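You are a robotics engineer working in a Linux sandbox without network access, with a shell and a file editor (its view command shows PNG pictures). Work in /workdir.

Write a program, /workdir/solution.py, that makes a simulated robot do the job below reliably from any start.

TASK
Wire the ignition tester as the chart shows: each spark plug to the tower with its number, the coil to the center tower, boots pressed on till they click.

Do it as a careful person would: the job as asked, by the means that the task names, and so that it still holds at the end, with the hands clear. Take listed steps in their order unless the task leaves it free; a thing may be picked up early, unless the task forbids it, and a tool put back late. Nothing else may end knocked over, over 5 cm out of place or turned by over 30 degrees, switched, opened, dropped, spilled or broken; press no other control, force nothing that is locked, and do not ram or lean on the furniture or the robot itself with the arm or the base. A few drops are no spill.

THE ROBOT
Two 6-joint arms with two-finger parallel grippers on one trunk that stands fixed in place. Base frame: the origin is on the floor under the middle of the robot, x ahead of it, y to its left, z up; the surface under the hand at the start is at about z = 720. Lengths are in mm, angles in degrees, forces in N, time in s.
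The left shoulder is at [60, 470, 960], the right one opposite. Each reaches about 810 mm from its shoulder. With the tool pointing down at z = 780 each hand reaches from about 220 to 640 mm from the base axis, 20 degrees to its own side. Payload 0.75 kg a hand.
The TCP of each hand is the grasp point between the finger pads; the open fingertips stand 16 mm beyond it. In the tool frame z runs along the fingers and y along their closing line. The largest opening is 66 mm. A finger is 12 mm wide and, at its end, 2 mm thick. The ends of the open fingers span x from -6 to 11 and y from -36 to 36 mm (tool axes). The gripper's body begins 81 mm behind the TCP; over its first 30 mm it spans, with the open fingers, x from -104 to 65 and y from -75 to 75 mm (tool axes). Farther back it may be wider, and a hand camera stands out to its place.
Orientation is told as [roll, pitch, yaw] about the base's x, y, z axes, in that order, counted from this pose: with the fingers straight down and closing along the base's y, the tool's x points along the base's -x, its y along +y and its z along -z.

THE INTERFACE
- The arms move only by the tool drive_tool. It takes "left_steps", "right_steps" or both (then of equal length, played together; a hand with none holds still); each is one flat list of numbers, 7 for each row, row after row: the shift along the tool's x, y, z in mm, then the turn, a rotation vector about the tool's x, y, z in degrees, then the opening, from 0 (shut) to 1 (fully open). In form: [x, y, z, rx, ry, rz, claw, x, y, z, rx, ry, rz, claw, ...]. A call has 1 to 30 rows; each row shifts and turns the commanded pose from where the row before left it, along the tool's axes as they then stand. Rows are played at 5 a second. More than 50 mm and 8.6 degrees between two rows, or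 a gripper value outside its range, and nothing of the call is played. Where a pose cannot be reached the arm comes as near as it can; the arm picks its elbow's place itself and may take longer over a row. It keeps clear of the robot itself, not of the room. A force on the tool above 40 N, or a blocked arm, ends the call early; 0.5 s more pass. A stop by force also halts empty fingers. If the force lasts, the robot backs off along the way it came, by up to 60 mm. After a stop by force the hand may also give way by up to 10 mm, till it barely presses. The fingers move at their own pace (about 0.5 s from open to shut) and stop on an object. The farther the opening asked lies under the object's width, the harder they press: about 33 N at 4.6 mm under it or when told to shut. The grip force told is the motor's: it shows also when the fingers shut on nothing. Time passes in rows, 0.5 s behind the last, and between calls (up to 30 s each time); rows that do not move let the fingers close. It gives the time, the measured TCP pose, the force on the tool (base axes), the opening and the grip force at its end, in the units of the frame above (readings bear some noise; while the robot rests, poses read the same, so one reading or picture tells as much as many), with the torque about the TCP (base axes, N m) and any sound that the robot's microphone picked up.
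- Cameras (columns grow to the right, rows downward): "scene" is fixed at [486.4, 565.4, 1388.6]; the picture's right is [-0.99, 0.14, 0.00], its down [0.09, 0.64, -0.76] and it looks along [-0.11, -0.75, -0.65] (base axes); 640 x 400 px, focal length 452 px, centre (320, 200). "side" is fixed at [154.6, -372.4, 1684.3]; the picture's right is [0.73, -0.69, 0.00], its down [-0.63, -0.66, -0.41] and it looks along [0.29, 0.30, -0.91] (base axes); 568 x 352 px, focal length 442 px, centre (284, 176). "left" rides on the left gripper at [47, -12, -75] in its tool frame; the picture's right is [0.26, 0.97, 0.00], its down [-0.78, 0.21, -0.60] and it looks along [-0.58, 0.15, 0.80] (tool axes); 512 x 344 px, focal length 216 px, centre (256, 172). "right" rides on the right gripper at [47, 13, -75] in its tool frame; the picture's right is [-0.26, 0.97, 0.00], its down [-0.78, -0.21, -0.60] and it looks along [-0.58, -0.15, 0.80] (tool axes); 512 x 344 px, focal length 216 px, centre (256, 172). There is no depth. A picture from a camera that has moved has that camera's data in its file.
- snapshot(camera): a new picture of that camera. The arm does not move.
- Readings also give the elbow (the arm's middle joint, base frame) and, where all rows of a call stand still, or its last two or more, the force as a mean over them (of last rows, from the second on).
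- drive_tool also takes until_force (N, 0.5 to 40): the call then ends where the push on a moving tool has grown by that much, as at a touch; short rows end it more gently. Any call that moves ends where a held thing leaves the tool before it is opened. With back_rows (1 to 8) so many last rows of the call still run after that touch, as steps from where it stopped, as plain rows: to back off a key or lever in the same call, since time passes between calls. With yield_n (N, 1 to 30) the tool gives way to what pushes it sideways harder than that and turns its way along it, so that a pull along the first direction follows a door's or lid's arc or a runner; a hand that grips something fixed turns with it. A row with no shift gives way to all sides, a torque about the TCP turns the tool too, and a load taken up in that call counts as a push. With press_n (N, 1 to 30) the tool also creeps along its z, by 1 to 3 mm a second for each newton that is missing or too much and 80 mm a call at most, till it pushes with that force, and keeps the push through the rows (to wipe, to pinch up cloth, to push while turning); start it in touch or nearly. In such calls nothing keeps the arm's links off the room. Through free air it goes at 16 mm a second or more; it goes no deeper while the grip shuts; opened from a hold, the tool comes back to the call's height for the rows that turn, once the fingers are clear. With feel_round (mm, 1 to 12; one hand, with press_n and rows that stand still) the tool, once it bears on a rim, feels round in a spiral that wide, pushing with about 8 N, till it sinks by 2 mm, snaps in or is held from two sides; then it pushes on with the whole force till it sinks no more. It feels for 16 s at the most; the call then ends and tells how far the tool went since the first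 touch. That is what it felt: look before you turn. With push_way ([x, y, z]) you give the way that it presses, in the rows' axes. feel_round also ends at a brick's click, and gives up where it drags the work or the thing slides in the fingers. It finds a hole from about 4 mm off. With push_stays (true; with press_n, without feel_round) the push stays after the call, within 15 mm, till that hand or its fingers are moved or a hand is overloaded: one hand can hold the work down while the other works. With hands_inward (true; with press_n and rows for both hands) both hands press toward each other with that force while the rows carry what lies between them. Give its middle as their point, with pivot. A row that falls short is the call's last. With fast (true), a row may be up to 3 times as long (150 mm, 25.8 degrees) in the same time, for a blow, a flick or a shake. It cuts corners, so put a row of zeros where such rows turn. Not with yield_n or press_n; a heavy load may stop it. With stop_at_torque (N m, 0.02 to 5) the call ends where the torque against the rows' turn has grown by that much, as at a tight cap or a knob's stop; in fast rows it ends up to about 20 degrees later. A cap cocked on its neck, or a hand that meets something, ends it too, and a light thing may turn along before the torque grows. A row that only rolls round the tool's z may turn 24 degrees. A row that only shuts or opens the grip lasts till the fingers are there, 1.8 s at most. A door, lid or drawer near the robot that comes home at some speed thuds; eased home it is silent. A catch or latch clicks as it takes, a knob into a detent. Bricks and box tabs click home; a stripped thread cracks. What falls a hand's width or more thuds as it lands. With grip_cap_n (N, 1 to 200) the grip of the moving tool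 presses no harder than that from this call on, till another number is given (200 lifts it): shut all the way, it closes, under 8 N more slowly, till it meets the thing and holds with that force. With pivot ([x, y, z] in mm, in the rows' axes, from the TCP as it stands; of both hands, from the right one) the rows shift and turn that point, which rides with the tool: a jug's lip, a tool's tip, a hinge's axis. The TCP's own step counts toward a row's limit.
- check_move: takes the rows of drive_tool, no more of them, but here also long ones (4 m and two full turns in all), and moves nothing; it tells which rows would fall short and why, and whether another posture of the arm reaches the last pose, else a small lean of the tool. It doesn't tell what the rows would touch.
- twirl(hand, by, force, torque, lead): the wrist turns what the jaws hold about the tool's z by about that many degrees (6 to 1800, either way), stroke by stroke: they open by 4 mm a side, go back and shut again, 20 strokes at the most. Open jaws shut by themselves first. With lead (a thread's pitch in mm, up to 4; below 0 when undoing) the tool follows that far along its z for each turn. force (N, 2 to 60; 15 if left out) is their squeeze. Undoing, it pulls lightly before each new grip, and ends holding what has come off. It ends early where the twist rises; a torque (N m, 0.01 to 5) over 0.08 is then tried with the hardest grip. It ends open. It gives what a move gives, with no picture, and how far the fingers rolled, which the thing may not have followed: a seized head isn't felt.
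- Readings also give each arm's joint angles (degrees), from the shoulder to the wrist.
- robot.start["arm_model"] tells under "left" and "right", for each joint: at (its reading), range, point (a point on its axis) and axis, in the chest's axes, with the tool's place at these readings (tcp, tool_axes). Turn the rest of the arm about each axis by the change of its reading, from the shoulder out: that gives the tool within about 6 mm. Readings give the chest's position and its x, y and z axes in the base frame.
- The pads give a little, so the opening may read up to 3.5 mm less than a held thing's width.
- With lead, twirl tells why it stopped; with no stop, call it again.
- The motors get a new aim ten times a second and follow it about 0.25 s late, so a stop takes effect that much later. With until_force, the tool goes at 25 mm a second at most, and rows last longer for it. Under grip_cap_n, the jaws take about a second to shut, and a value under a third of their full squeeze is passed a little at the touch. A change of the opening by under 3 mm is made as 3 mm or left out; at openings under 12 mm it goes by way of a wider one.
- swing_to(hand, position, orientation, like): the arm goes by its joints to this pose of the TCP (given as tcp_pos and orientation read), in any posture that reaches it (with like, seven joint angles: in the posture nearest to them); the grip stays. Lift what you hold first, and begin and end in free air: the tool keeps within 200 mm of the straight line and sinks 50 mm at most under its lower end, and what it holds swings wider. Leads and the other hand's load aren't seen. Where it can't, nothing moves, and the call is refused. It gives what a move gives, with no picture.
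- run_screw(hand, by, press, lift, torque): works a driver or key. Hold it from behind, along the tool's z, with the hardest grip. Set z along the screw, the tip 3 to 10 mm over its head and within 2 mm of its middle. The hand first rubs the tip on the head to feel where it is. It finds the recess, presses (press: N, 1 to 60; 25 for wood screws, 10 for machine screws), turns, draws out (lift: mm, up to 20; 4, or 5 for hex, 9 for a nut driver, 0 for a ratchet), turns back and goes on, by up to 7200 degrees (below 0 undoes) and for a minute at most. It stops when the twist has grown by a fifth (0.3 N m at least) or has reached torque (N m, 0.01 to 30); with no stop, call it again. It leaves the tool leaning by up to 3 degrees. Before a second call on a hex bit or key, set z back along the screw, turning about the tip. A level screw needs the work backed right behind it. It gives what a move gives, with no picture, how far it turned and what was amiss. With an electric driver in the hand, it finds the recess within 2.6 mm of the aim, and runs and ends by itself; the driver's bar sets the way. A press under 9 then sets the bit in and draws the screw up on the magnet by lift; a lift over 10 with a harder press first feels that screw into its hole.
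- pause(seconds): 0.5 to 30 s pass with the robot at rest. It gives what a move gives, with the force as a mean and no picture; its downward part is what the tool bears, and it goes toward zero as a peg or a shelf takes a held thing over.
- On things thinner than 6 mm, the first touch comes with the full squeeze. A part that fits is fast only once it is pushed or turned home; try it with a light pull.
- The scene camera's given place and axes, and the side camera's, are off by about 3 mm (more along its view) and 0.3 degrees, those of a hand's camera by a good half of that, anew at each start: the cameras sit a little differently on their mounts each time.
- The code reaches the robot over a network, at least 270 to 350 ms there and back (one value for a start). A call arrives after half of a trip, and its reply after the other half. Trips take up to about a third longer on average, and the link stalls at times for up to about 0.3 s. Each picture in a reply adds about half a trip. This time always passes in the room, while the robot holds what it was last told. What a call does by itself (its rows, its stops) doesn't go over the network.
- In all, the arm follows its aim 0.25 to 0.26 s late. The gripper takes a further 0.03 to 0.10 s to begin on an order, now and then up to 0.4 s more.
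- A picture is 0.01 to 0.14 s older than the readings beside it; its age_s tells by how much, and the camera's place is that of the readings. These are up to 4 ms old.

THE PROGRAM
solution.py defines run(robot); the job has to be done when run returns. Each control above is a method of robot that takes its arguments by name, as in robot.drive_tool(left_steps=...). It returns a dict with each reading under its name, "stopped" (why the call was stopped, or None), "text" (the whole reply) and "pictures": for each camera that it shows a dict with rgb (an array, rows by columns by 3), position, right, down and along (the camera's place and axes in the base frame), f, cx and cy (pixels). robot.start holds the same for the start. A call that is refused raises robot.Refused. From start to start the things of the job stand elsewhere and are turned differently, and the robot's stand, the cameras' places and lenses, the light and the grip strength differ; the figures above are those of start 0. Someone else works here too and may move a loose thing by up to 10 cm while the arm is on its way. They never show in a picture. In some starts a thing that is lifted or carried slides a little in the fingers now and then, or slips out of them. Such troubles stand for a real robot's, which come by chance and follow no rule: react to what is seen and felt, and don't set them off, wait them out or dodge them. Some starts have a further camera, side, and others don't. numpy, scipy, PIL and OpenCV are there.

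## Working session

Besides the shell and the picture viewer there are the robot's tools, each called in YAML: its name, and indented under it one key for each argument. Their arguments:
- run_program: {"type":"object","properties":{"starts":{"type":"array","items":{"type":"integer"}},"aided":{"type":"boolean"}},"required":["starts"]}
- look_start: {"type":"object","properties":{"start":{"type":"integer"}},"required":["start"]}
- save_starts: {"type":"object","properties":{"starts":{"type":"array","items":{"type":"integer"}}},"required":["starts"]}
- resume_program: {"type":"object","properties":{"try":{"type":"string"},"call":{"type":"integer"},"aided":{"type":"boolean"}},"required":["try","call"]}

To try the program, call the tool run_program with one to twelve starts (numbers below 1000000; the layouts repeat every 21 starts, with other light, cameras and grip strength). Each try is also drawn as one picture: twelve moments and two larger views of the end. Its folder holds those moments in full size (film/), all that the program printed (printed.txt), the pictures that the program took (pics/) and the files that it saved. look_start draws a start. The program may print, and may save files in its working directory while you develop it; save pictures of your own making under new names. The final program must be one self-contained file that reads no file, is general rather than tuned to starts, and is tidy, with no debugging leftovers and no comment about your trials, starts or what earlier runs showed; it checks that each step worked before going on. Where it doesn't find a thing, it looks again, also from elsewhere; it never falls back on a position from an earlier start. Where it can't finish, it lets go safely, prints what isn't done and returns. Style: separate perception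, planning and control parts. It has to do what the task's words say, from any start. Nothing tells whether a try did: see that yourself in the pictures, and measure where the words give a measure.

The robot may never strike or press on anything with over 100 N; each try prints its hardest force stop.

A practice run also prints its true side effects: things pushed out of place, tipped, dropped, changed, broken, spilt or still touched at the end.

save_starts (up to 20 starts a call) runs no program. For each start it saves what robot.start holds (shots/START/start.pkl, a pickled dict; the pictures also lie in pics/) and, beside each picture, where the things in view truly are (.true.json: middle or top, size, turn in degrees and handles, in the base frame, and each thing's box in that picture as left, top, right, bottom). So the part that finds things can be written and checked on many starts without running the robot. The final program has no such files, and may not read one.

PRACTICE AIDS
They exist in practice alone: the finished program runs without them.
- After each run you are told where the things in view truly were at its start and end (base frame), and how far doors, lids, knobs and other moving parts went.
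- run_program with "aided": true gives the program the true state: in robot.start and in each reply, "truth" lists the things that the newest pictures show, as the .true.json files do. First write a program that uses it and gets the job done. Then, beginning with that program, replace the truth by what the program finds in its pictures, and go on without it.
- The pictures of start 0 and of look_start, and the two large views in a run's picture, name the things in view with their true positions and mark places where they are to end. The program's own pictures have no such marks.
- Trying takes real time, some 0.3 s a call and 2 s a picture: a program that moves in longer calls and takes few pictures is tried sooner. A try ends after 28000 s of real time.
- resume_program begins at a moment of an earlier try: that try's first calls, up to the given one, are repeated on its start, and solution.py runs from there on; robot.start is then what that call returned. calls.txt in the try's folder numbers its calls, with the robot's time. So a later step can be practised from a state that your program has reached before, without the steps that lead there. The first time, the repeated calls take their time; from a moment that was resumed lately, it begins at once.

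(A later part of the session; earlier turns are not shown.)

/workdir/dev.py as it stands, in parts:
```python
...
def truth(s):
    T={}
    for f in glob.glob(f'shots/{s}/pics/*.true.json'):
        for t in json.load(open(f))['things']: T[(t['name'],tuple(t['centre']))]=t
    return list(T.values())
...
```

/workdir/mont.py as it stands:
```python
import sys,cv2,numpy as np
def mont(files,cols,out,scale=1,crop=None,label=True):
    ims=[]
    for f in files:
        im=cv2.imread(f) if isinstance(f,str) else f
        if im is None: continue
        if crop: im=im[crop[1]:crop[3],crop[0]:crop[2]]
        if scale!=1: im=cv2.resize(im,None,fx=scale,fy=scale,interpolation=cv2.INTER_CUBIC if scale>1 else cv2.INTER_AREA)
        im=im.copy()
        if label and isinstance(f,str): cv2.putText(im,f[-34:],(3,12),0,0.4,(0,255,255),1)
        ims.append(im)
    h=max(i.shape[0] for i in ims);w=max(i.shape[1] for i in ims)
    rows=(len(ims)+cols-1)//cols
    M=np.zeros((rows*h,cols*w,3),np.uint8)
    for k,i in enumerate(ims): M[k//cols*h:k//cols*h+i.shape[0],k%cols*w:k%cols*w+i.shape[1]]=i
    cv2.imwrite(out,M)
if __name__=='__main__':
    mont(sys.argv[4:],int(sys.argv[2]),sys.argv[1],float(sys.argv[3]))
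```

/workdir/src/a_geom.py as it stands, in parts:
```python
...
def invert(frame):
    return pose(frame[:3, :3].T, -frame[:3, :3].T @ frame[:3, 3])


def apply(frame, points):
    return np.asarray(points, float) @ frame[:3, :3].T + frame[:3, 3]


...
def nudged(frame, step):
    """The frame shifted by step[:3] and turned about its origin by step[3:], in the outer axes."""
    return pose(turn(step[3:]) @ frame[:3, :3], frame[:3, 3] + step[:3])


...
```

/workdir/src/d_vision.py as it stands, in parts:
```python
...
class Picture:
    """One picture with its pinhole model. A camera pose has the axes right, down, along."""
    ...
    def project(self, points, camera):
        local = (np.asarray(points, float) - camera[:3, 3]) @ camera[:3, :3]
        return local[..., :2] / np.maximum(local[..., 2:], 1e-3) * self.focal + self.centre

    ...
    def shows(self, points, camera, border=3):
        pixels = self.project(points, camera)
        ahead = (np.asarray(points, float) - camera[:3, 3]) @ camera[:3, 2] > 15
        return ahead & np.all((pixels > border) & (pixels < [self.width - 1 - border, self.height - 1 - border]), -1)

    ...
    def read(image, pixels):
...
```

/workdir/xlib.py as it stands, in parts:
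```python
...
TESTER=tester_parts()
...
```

View /workdir/v/m.png

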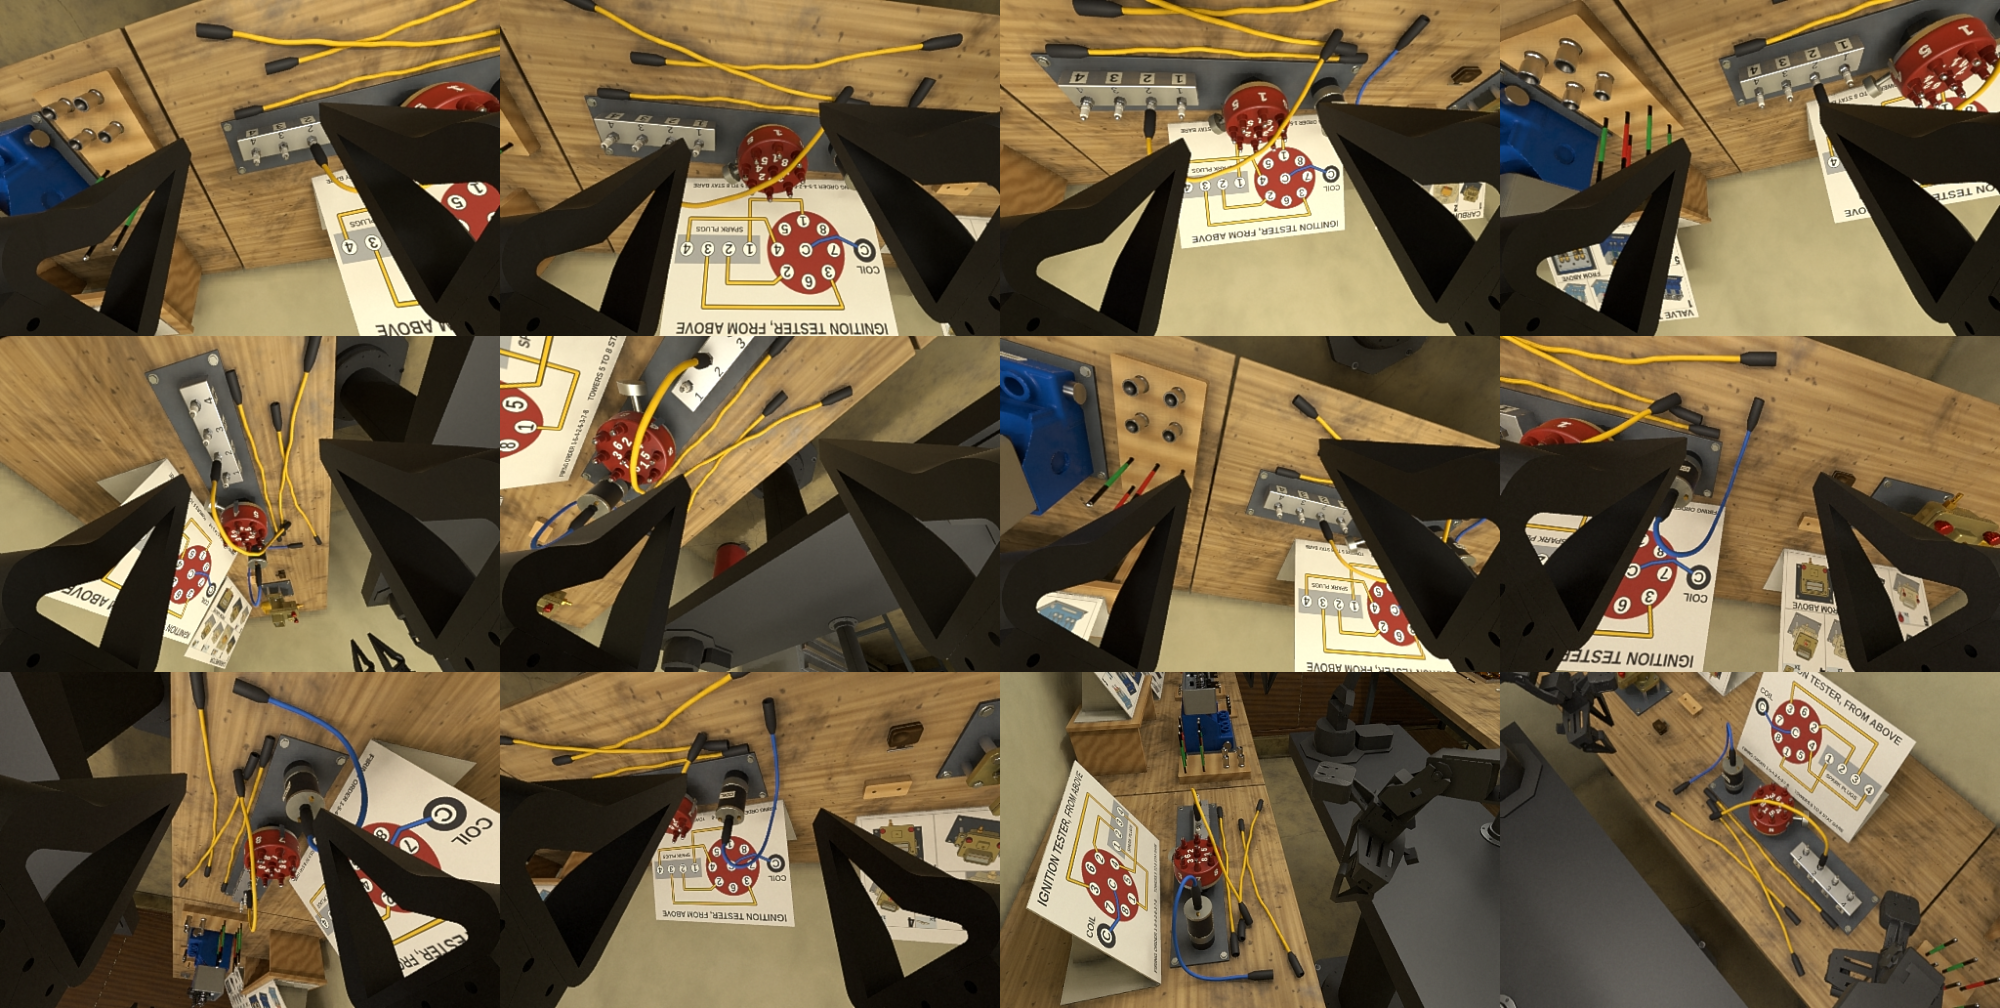

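```bash
cd /workdir && export OMP_NUM_THREADS=1 OPENBLAS_NUM_THREADS=1
cat > sdata.py <<'EOF'
from xlib import *
from mont import mont
def fixed_camera(pic,Tt):
    T0=invert(Tt)@pic.told;S=np.array([4,4,4,.4,.4,.4])
    fit=Fit(pic,TESTER,lambda x:nudged(T0,x*S),6);return fit.camera
def survey(run,tag):
    f=f'runs/{run}/sv_{tag}.pkl'
    if os.path.exists(f): return pickle.load(open(f,'rb'))
    log=pickle.load(open(f'runs/{run}/log.pkl','rb'));es=[e for e in log if e['tag']==tag and e['cam']];Tt=es[0]['Tt'];out=[];truth={}
    for e in es:
        cam=e['camera'] if 'camera' in e else fixed_camera(Picture(e['pic']),Tt)
        out.append(dict(pic=e['pic'],camera=cam,mount=e.get('mount'),opening=e['st'].get(e['cam']+'_grip_width'),name=e['cam']))
        for b in e['st']['truth']:
            if b['name']=='lead boot': truth[tuple(np.round(np.array(b['centre'])/6))]=(apply(invert(Tt),b['centre']),b['tilt'])
    r=(out,list(truth.values()));pickle.dump(r,open(f,'wb'));return r
ALL=[(f'010_start{s}',t) for s in(0,3,9,14) for t in('s0','s1')]
EOF
cat > t15.py <<'EOF'
from sdata import *
ims=[]
for run,tag in ALL[1::2]:
    vs,_=survey(run,tag)
    for v in (vs[1],vs[8],vs[10]):
        p=Picture(v['pic']);xs,ys=np.meshgrid(np.arange(-210,200,10),np.arange(-400,300,10));X=np.c_[xs.ravel(),ys.ravel(),0*xs.ravel()]
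        X=X[p.shows(X,v['camera'])];t=p.read(p.tones,p.project(X,v['camera']));t=t[(t[:,1]+t[:,2]>.45)&(t[:,0]>4)];wood=np.median(t,0)
        d=p.tones-wood;dark=(d[...,0]<-.3)&(d[...,1]+d[...,2]<-.35)&(p.blue<.5)
        im=(p.rgb[:,:,::-1]*.6).astype(np.uint8);im[dark]=np.c_[255*np.clip(1+d[...,0][dark]/1.5,0,1),0*d[...,0][dark],255*np.clip(-d[...,0][dark]/1.5,0,1)];im[p.yellow>.5]=(0,255,255);im[p.blue>.5]=(255,255,0)
        ims.append(cv2.resize(im,(640,410)));print(run,v['name'],wood)
mont(ims,3,'v/m.png')
EOF
python t15.py
```

```text
010_start0 right [4.77 0.34 0.7 ]
010_start0 left [4.7  0.37 0.68]
010_start0 scene [4.72 0.33 0.65]
010_start3 right [4.87 0.45 0.67]
010_start3 left [4.78 0.39 0.65]
010_start3 scene [4.62 0.42 0.64]
010_start9 right [4.77 0.28 0.57]
010_start9 left [4.72 0.32 0.6 ]
010_start9 scene [4.58 0.3  0.54]
010_start14 right [4.79 0.4  0.61]
010_start14 left [4.78 0.36 0.61]
010_start14 scene [4.76 0.33 0.6 ]
```

View /workdir/v/m.png

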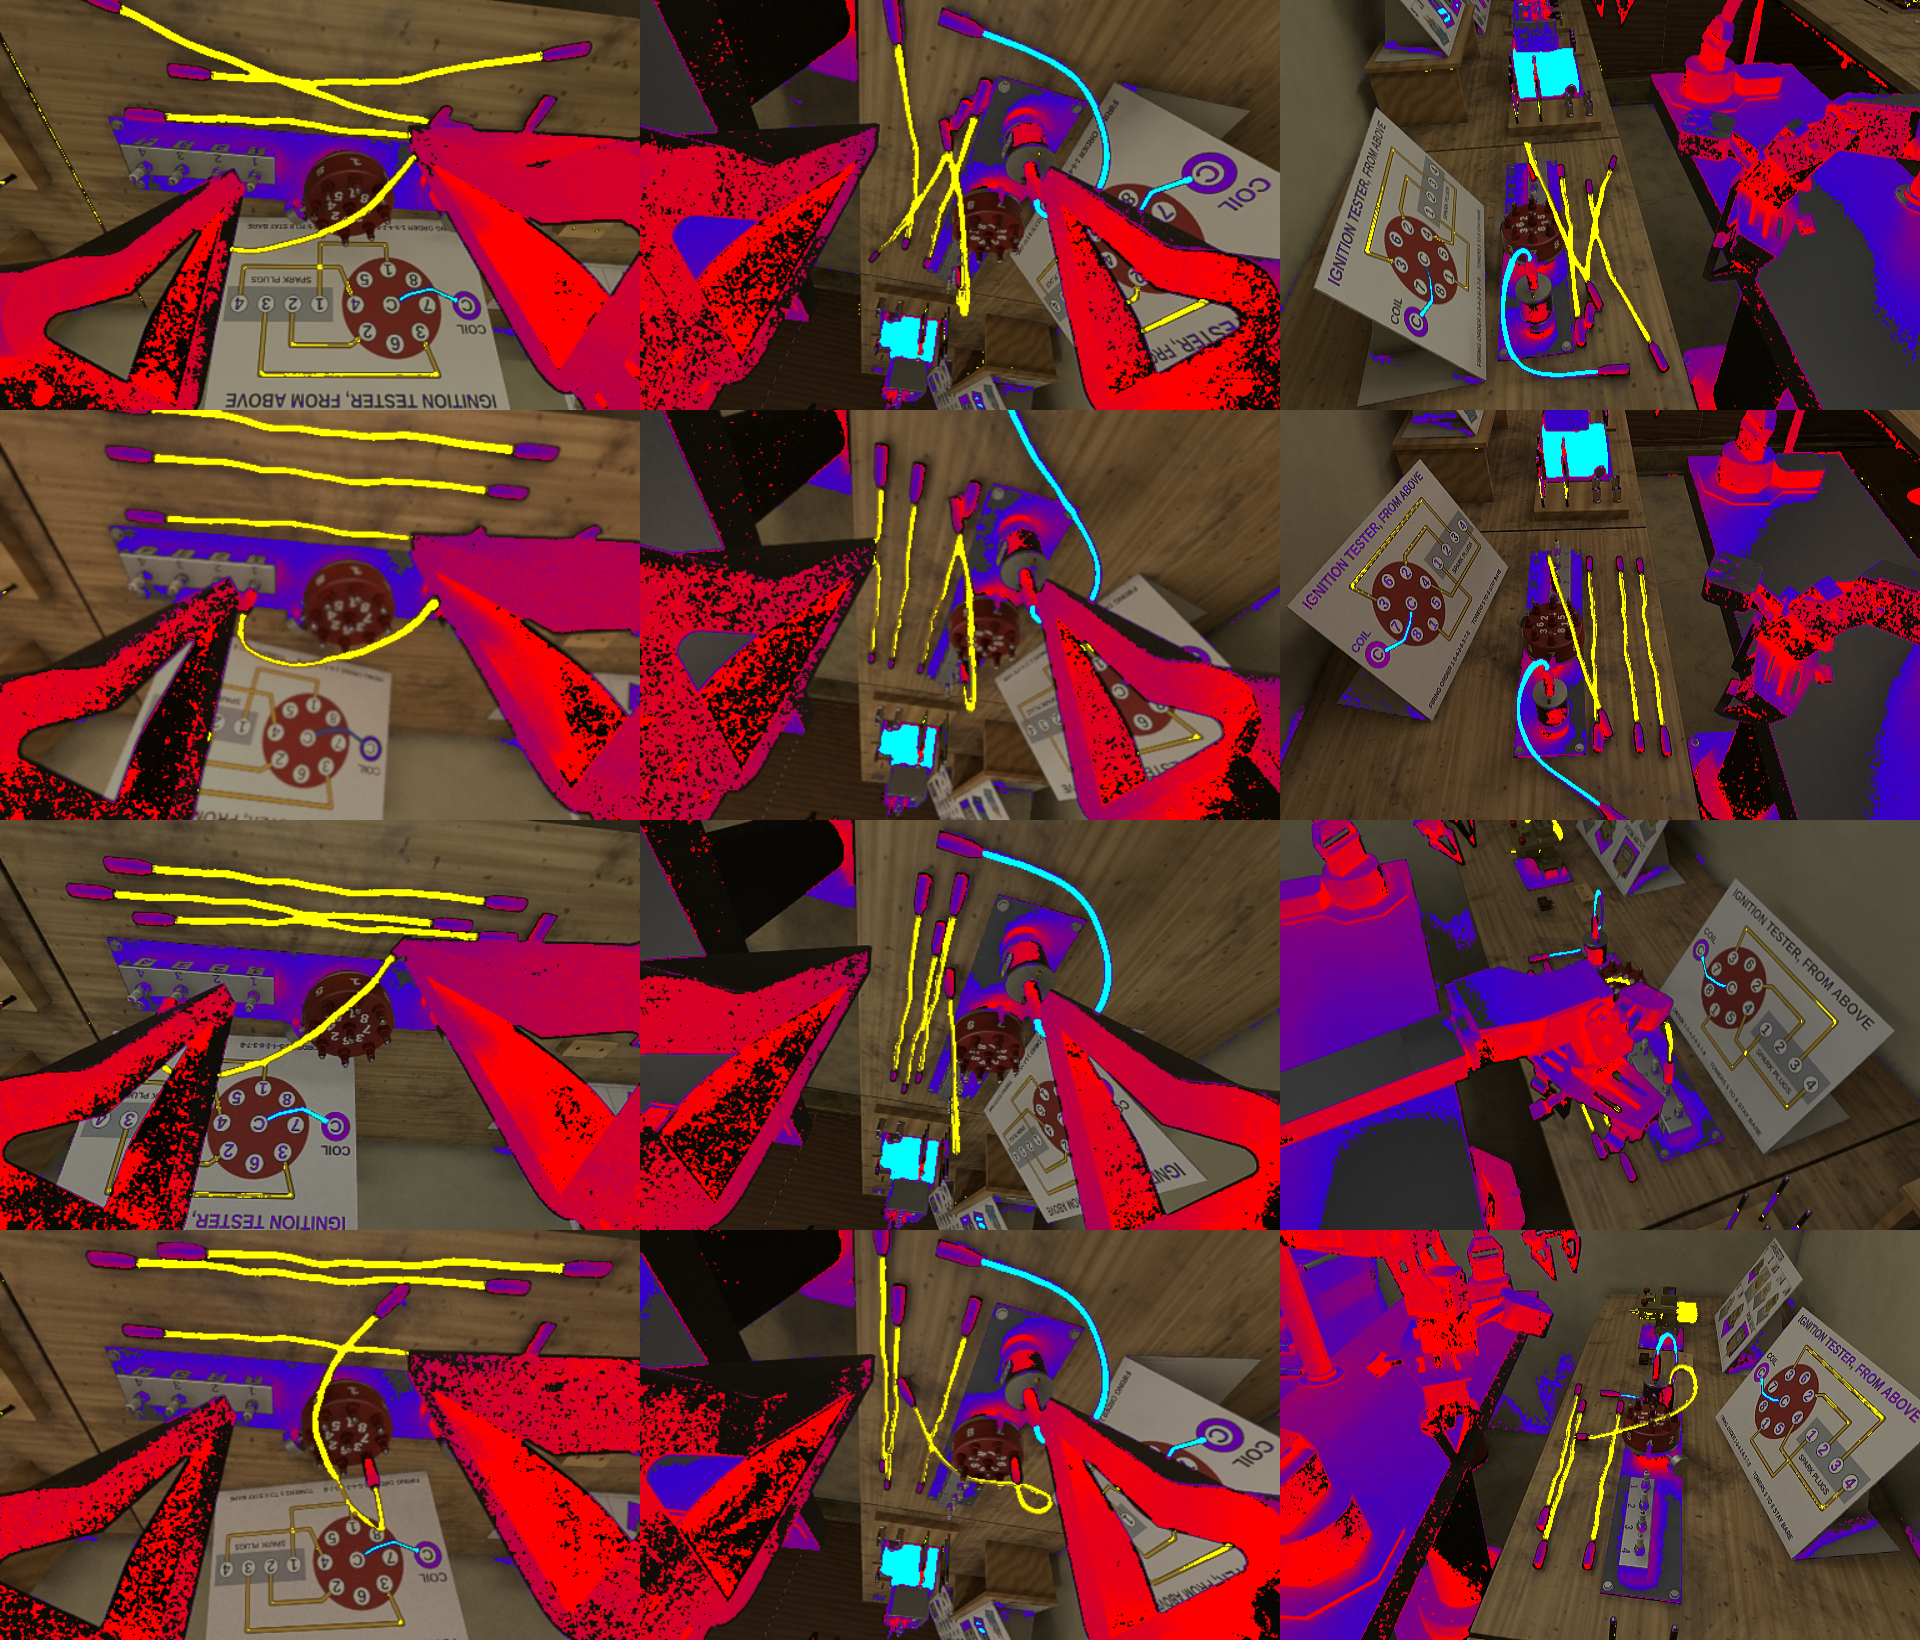

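```bash
cd /workdir; ls; wc -l src/*.py xlib.py; cat src/a_geom.py src/b_shapes.py src/c_models.py
```

```text
__pycache__
ana1.pkl
ana1.py
ana2.py
ba0.py
dev.py
dump.py
exp10.py
fit.pkl
fitmodel.py
init_poses.pkl
model0.py
mont.py
pics
rect.py
runs
sdata.py
shots
solution.py
src
start0
t1.py
t10.py
t11.py
t12.py
t13.py
t14.py
t15.py
t2.py
t3.py
t4.py
t5.py
t6.py
t7.py
t8.py
t9.py
v
xlib.py
zoom.py
   70 src/a_geom.py
   49 src/b_shapes.py
   57 src/c_models.py
  209 src/d_vision.py
   74 src/k_arm.py
   63 src/l_calib.py
  122 xlib.py
  644 total
import numpy as np
import cv2
from scipy import ndimage
from scipy.optimize import least_squares
from scipy.spatial.transform import Rotation

# ----------------------------------------------------------------------------
# Geometry. Poses are 4 x 4 matrices, lengths are in mm, angles in degrees.
# ----------------------------------------------------------------------------

EX, EY, EZ = np.eye(3)
TOOL_DOWN = np.diag([-1.0, 1.0, -1.0])


def unit(v):
    v = np.asarray(v, float)
    return v / (np.linalg.norm(v, axis=-1, keepdims=True) + 1e-12)


def norm(v):
    return np.linalg.norm(v, axis=-1)


def turn(vector):
    """Rotation matrix of a rotation vector."""
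    return cv2.Rodrigues(np.radians(np.asarray(vector, float)))[0]


def turn_vector(matrix):
    return Rotation.from_matrix(matrix).as_rotvec(degrees=True)


def angle_between(a, b):
    return np.degrees(np.arccos(np.clip(np.sum(unit(a) * unit(b), -1), -1, 1)))


def wrap(angle):
    return (angle + 180.0) % 360.0 - 180.0


def bearing(angle):
    return np.array([np.cos(np.radians(angle)), np.sin(np.radians(angle)), 0.0])


def pose(rotation=np.eye(3), position=(0, 0, 0)):
    result = np.eye(4)
    result[:3, :3], result[:3, 3] = rotation, position
    return result


def invert(frame):
    return pose(frame[:3, :3].T, -frame[:3, :3].T @ frame[:3, 3])


def apply(frame, points):
    return np.asarray(points, float) @ frame[:3, :3].T + frame[:3, 3]


def shifted(frame, shift):
    return pose(frame[:3, :3], frame[:3, 3] + shift)


def nudged(frame, step):
    """The frame shifted by step[:3] and turned about its origin by step[3:], in the outer axes."""
    return pose(turn(step[3:]) @ frame[:3, :3], frame[:3, 3] + step[:3])


def difference(start, end):
    """The step for which nudged(start, step) is end."""
    return np.r_[end[:3, 3] - start[:3, 3], turn_vector(end[:3, :3] @ start[:3, :3].T)]
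from a_geom import *  # DEV


class Part:
    """A convex solid between two rings of corners, with the look of its surface."""

    def __init__(self, low, high, look):
        self.look, self.sides = look, len(low)
        self.corners = np.vstack([low, high]).astype(float)
        low, high = self.corners[:self.sides], self.corners[self.sides:]
        i = np.arange(self.sides)
        j, n = np.roll(i, -1), self.sides
        normals = unit(np.vstack([np.cross(high[j] - low[i], high[i] - low[j]),
                                  np.cross(low[n // 3] - low[0], low[2 * n // 3] - low[0]),
                                  np.cross(high[n // 3] - high[0], high[2 * n // 3] - high[0])]))
        anchors = np.vstack([low, low[0], high[0]])
        self.normals = normals * np.sign(np.sum((anchors - self.corners.mean(0)) * normals, 1))[:, None]
        self.offsets = (self.corners @ self.normals.T).max(0)
        self.edges = np.r_[np.c_[i, j], np.c_[i + n, j + n], np.c_[j, j + n]]
        self.faces = np.r_[np.c_[i, 0 * i + n], np.c_[i, 0 * i + n + 1], np.c_[i, j]]
        self.sharp = np.sum(self.normals[self.faces[:, 0]] * self.normals[self.faces[:, 1]], 1) < 0.3

    def placed(self, frame, look=None):
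        corners = apply(frame, self.corners)
        return Part(corners[:self.sides], corners[self.sides:], look or self.look)

    def depth_along(self, eye, rays):
        """Where the rays from the eye enter the solid; infinite where they miss it."""
        slope = rays @ self.normals.T
        t = (self.offsets - self.normals @ eye) / np.where(np.abs(slope) < 1e-9, 1e-9, slope)
        enter = np.where(slope < 0, t, 0.0).max(1)
        return np.where(enter < np.where(slope >= 0, t, np.inf).min(1), enter, np.inf)

    def distance(self, points):
        """Distance from the solid; a little too small beside its edges, negative inside."""
        return (points @ self.normals.T - self.offsets).max(-1)


def box(xs, ys, zs, look):
    ring = np.array([[xs[0], ys[0]], [xs[1], ys[0]], [xs[1], ys[1]], [xs[0], ys[1]]])
    return Part(np.c_[ring, [zs[0]] * 4], np.c_[ring, [zs[1]] * 4], look)


def lathe(centre, profile, look, sides=20):
    """The solids of a profile of (height, radius) pairs turned about an upright axis."""
    angles = np.arange(sides) * 2 * np.pi / sides
    circle = np.c_[np.cos(angles), np.sin(angles)] * 2 / (1 + np.cos(np.pi / sides))
    rings = [np.c_[np.add(centre, circle * radius), [height] * sides] for height, radius in profile]
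    return [Part(a, b, look) for a, b in zip(rings, rings[1:]) if a[0, 2] != b[0, 2]]
from b_shapes import *  # DEV

# The bench frame has its origin on the table under the middle of the distributor cap,
# x toward the chart, y toward the coil and z up.

FIRING_ORDER = "15426378"
TOWER_TIP, PLUG_TIP = 136.0, 83.0
POST_TIPS = {"tower " + name: np.r_[-44 * bearing(45 * k)[:2], TOWER_TIP] for k, name in enumerate(FIRING_ORDER)}
POST_TIPS["center tower"] = np.array([0.0, 0.0, TOWER_TIP])
POST_TIPS.update({f"plug {k + 1}": np.array([0.0, -129.5 - 50 * k, PLUG_TIP]) for k in range(4)})
COIL_MOUTH = np.array([0.0, 150.0, 119.0])
PLATE_TOP = 6.0

BOOT_LENGTH, BOOT_RADIUS, CABLE_RADIUS = 52.0, 9.0, 4.0
BOOT_PROFILE = [(0.5, 8.87), (37, 8.87), (BOOT_LENGTH, 5.0)]


def boot_frame(mouth, way):
    """The frame of a boot: its origin is the middle of its mouth, and its z runs back toward the cable."""
    z = -unit(way)
    x = unit(np.cross(EX if abs(z[0]) < 0.9 else EY, z))
    return pose(np.stack([x, np.cross(z, x), z], 1), mouth)


def boot_parts(frame=np.eye(4), look="dark"):
    return [part.placed(frame) for part in lathe((0, 0), BOOT_PROFILE, look)]


def tester_parts():
    parts = [box((-55, 69.5), (-334, 205), (0, PLATE_TOP), "plate"),
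             box((-30, 15), (-306, -102), (PLATE_TOP, 40.6), "block")]
    parts += lathe((0, 0), [(68.8, 58.8), (103, 56.2), (108, 50.4)], "red", 40)
    parts += lathe((0, 0), [(PLATE_TOP, 30), (62, 45), (62, 58), (68.8, 58)], "screen")
    parts += lathe(COIL_MOUTH[:2], [(PLATE_TOP, 27), (110.6, 27)], "coil", 24)
    for name, (x, y, z) in POST_TIPS.items():
        if "plug" in name:
            parts.append(box((-30.3, -30), (y - 11, y + 11), (12, 36.3), "label"))
            parts += lathe((x, y), [(40.6, 8.4), (49, 8.4), (49, 7.4), (55, 7.4)], "steel", 12)
            parts += lathe((x, y), [(55, 5.5), (62.5, 5.5), (62.5, 5), (75.3, 5), (77.3, 3.8)], "china", 12)
        else:
            parts += lathe((x, y), [(108, 8.4), (115, 7.4), (115, 4.9), (130, 4.9)], "red", 12)
        parts += lathe((x, y), [(z - 6, 3.25), (z - 1.2, 3.25), (z, 2)], "steel", 12)
    return parts + boot_parts(boot_frame(COIL_MOUTH, -EZ))


def finger_parts(opening, look="screen"):
    """The two fingers in the tool frame."""
    parts = []
    for side in (-1, 1):
        place = lambda ring: np.array(ring, float) * [1, side, 1] + [0, side * opening / 2, 0]
        parts.append(Part(place([[9, 0, 17.5], [9, 2.5, 17.5], [2, 2.5, 12.5], [2, 0, 12.5]]),
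                          place([[24.5, 3, -52], [24.5, 36, -52], [-22, 36, -62], [-22, 0, -62]]), look))
        knuckle = [[26 + 7 * np.cos(a), 0, -53 + 7 * np.sin(a)] for a in np.arange(10) * np.pi / 5]
        parts.append(Part(place(np.add(knuckle, [0, 4, 0])), place(np.add(knuckle, [0, 37, 0])), look))
        parts.append(Part(place([[26, 3, -55], [26, 39, -55], [-22, 39, -58], [-22, 0, -58]]),
                          place([[12, 0, -73], [12, 39, -73], [-22, 39, -73], [-22, 0, -73]]), look))
    return parts
```

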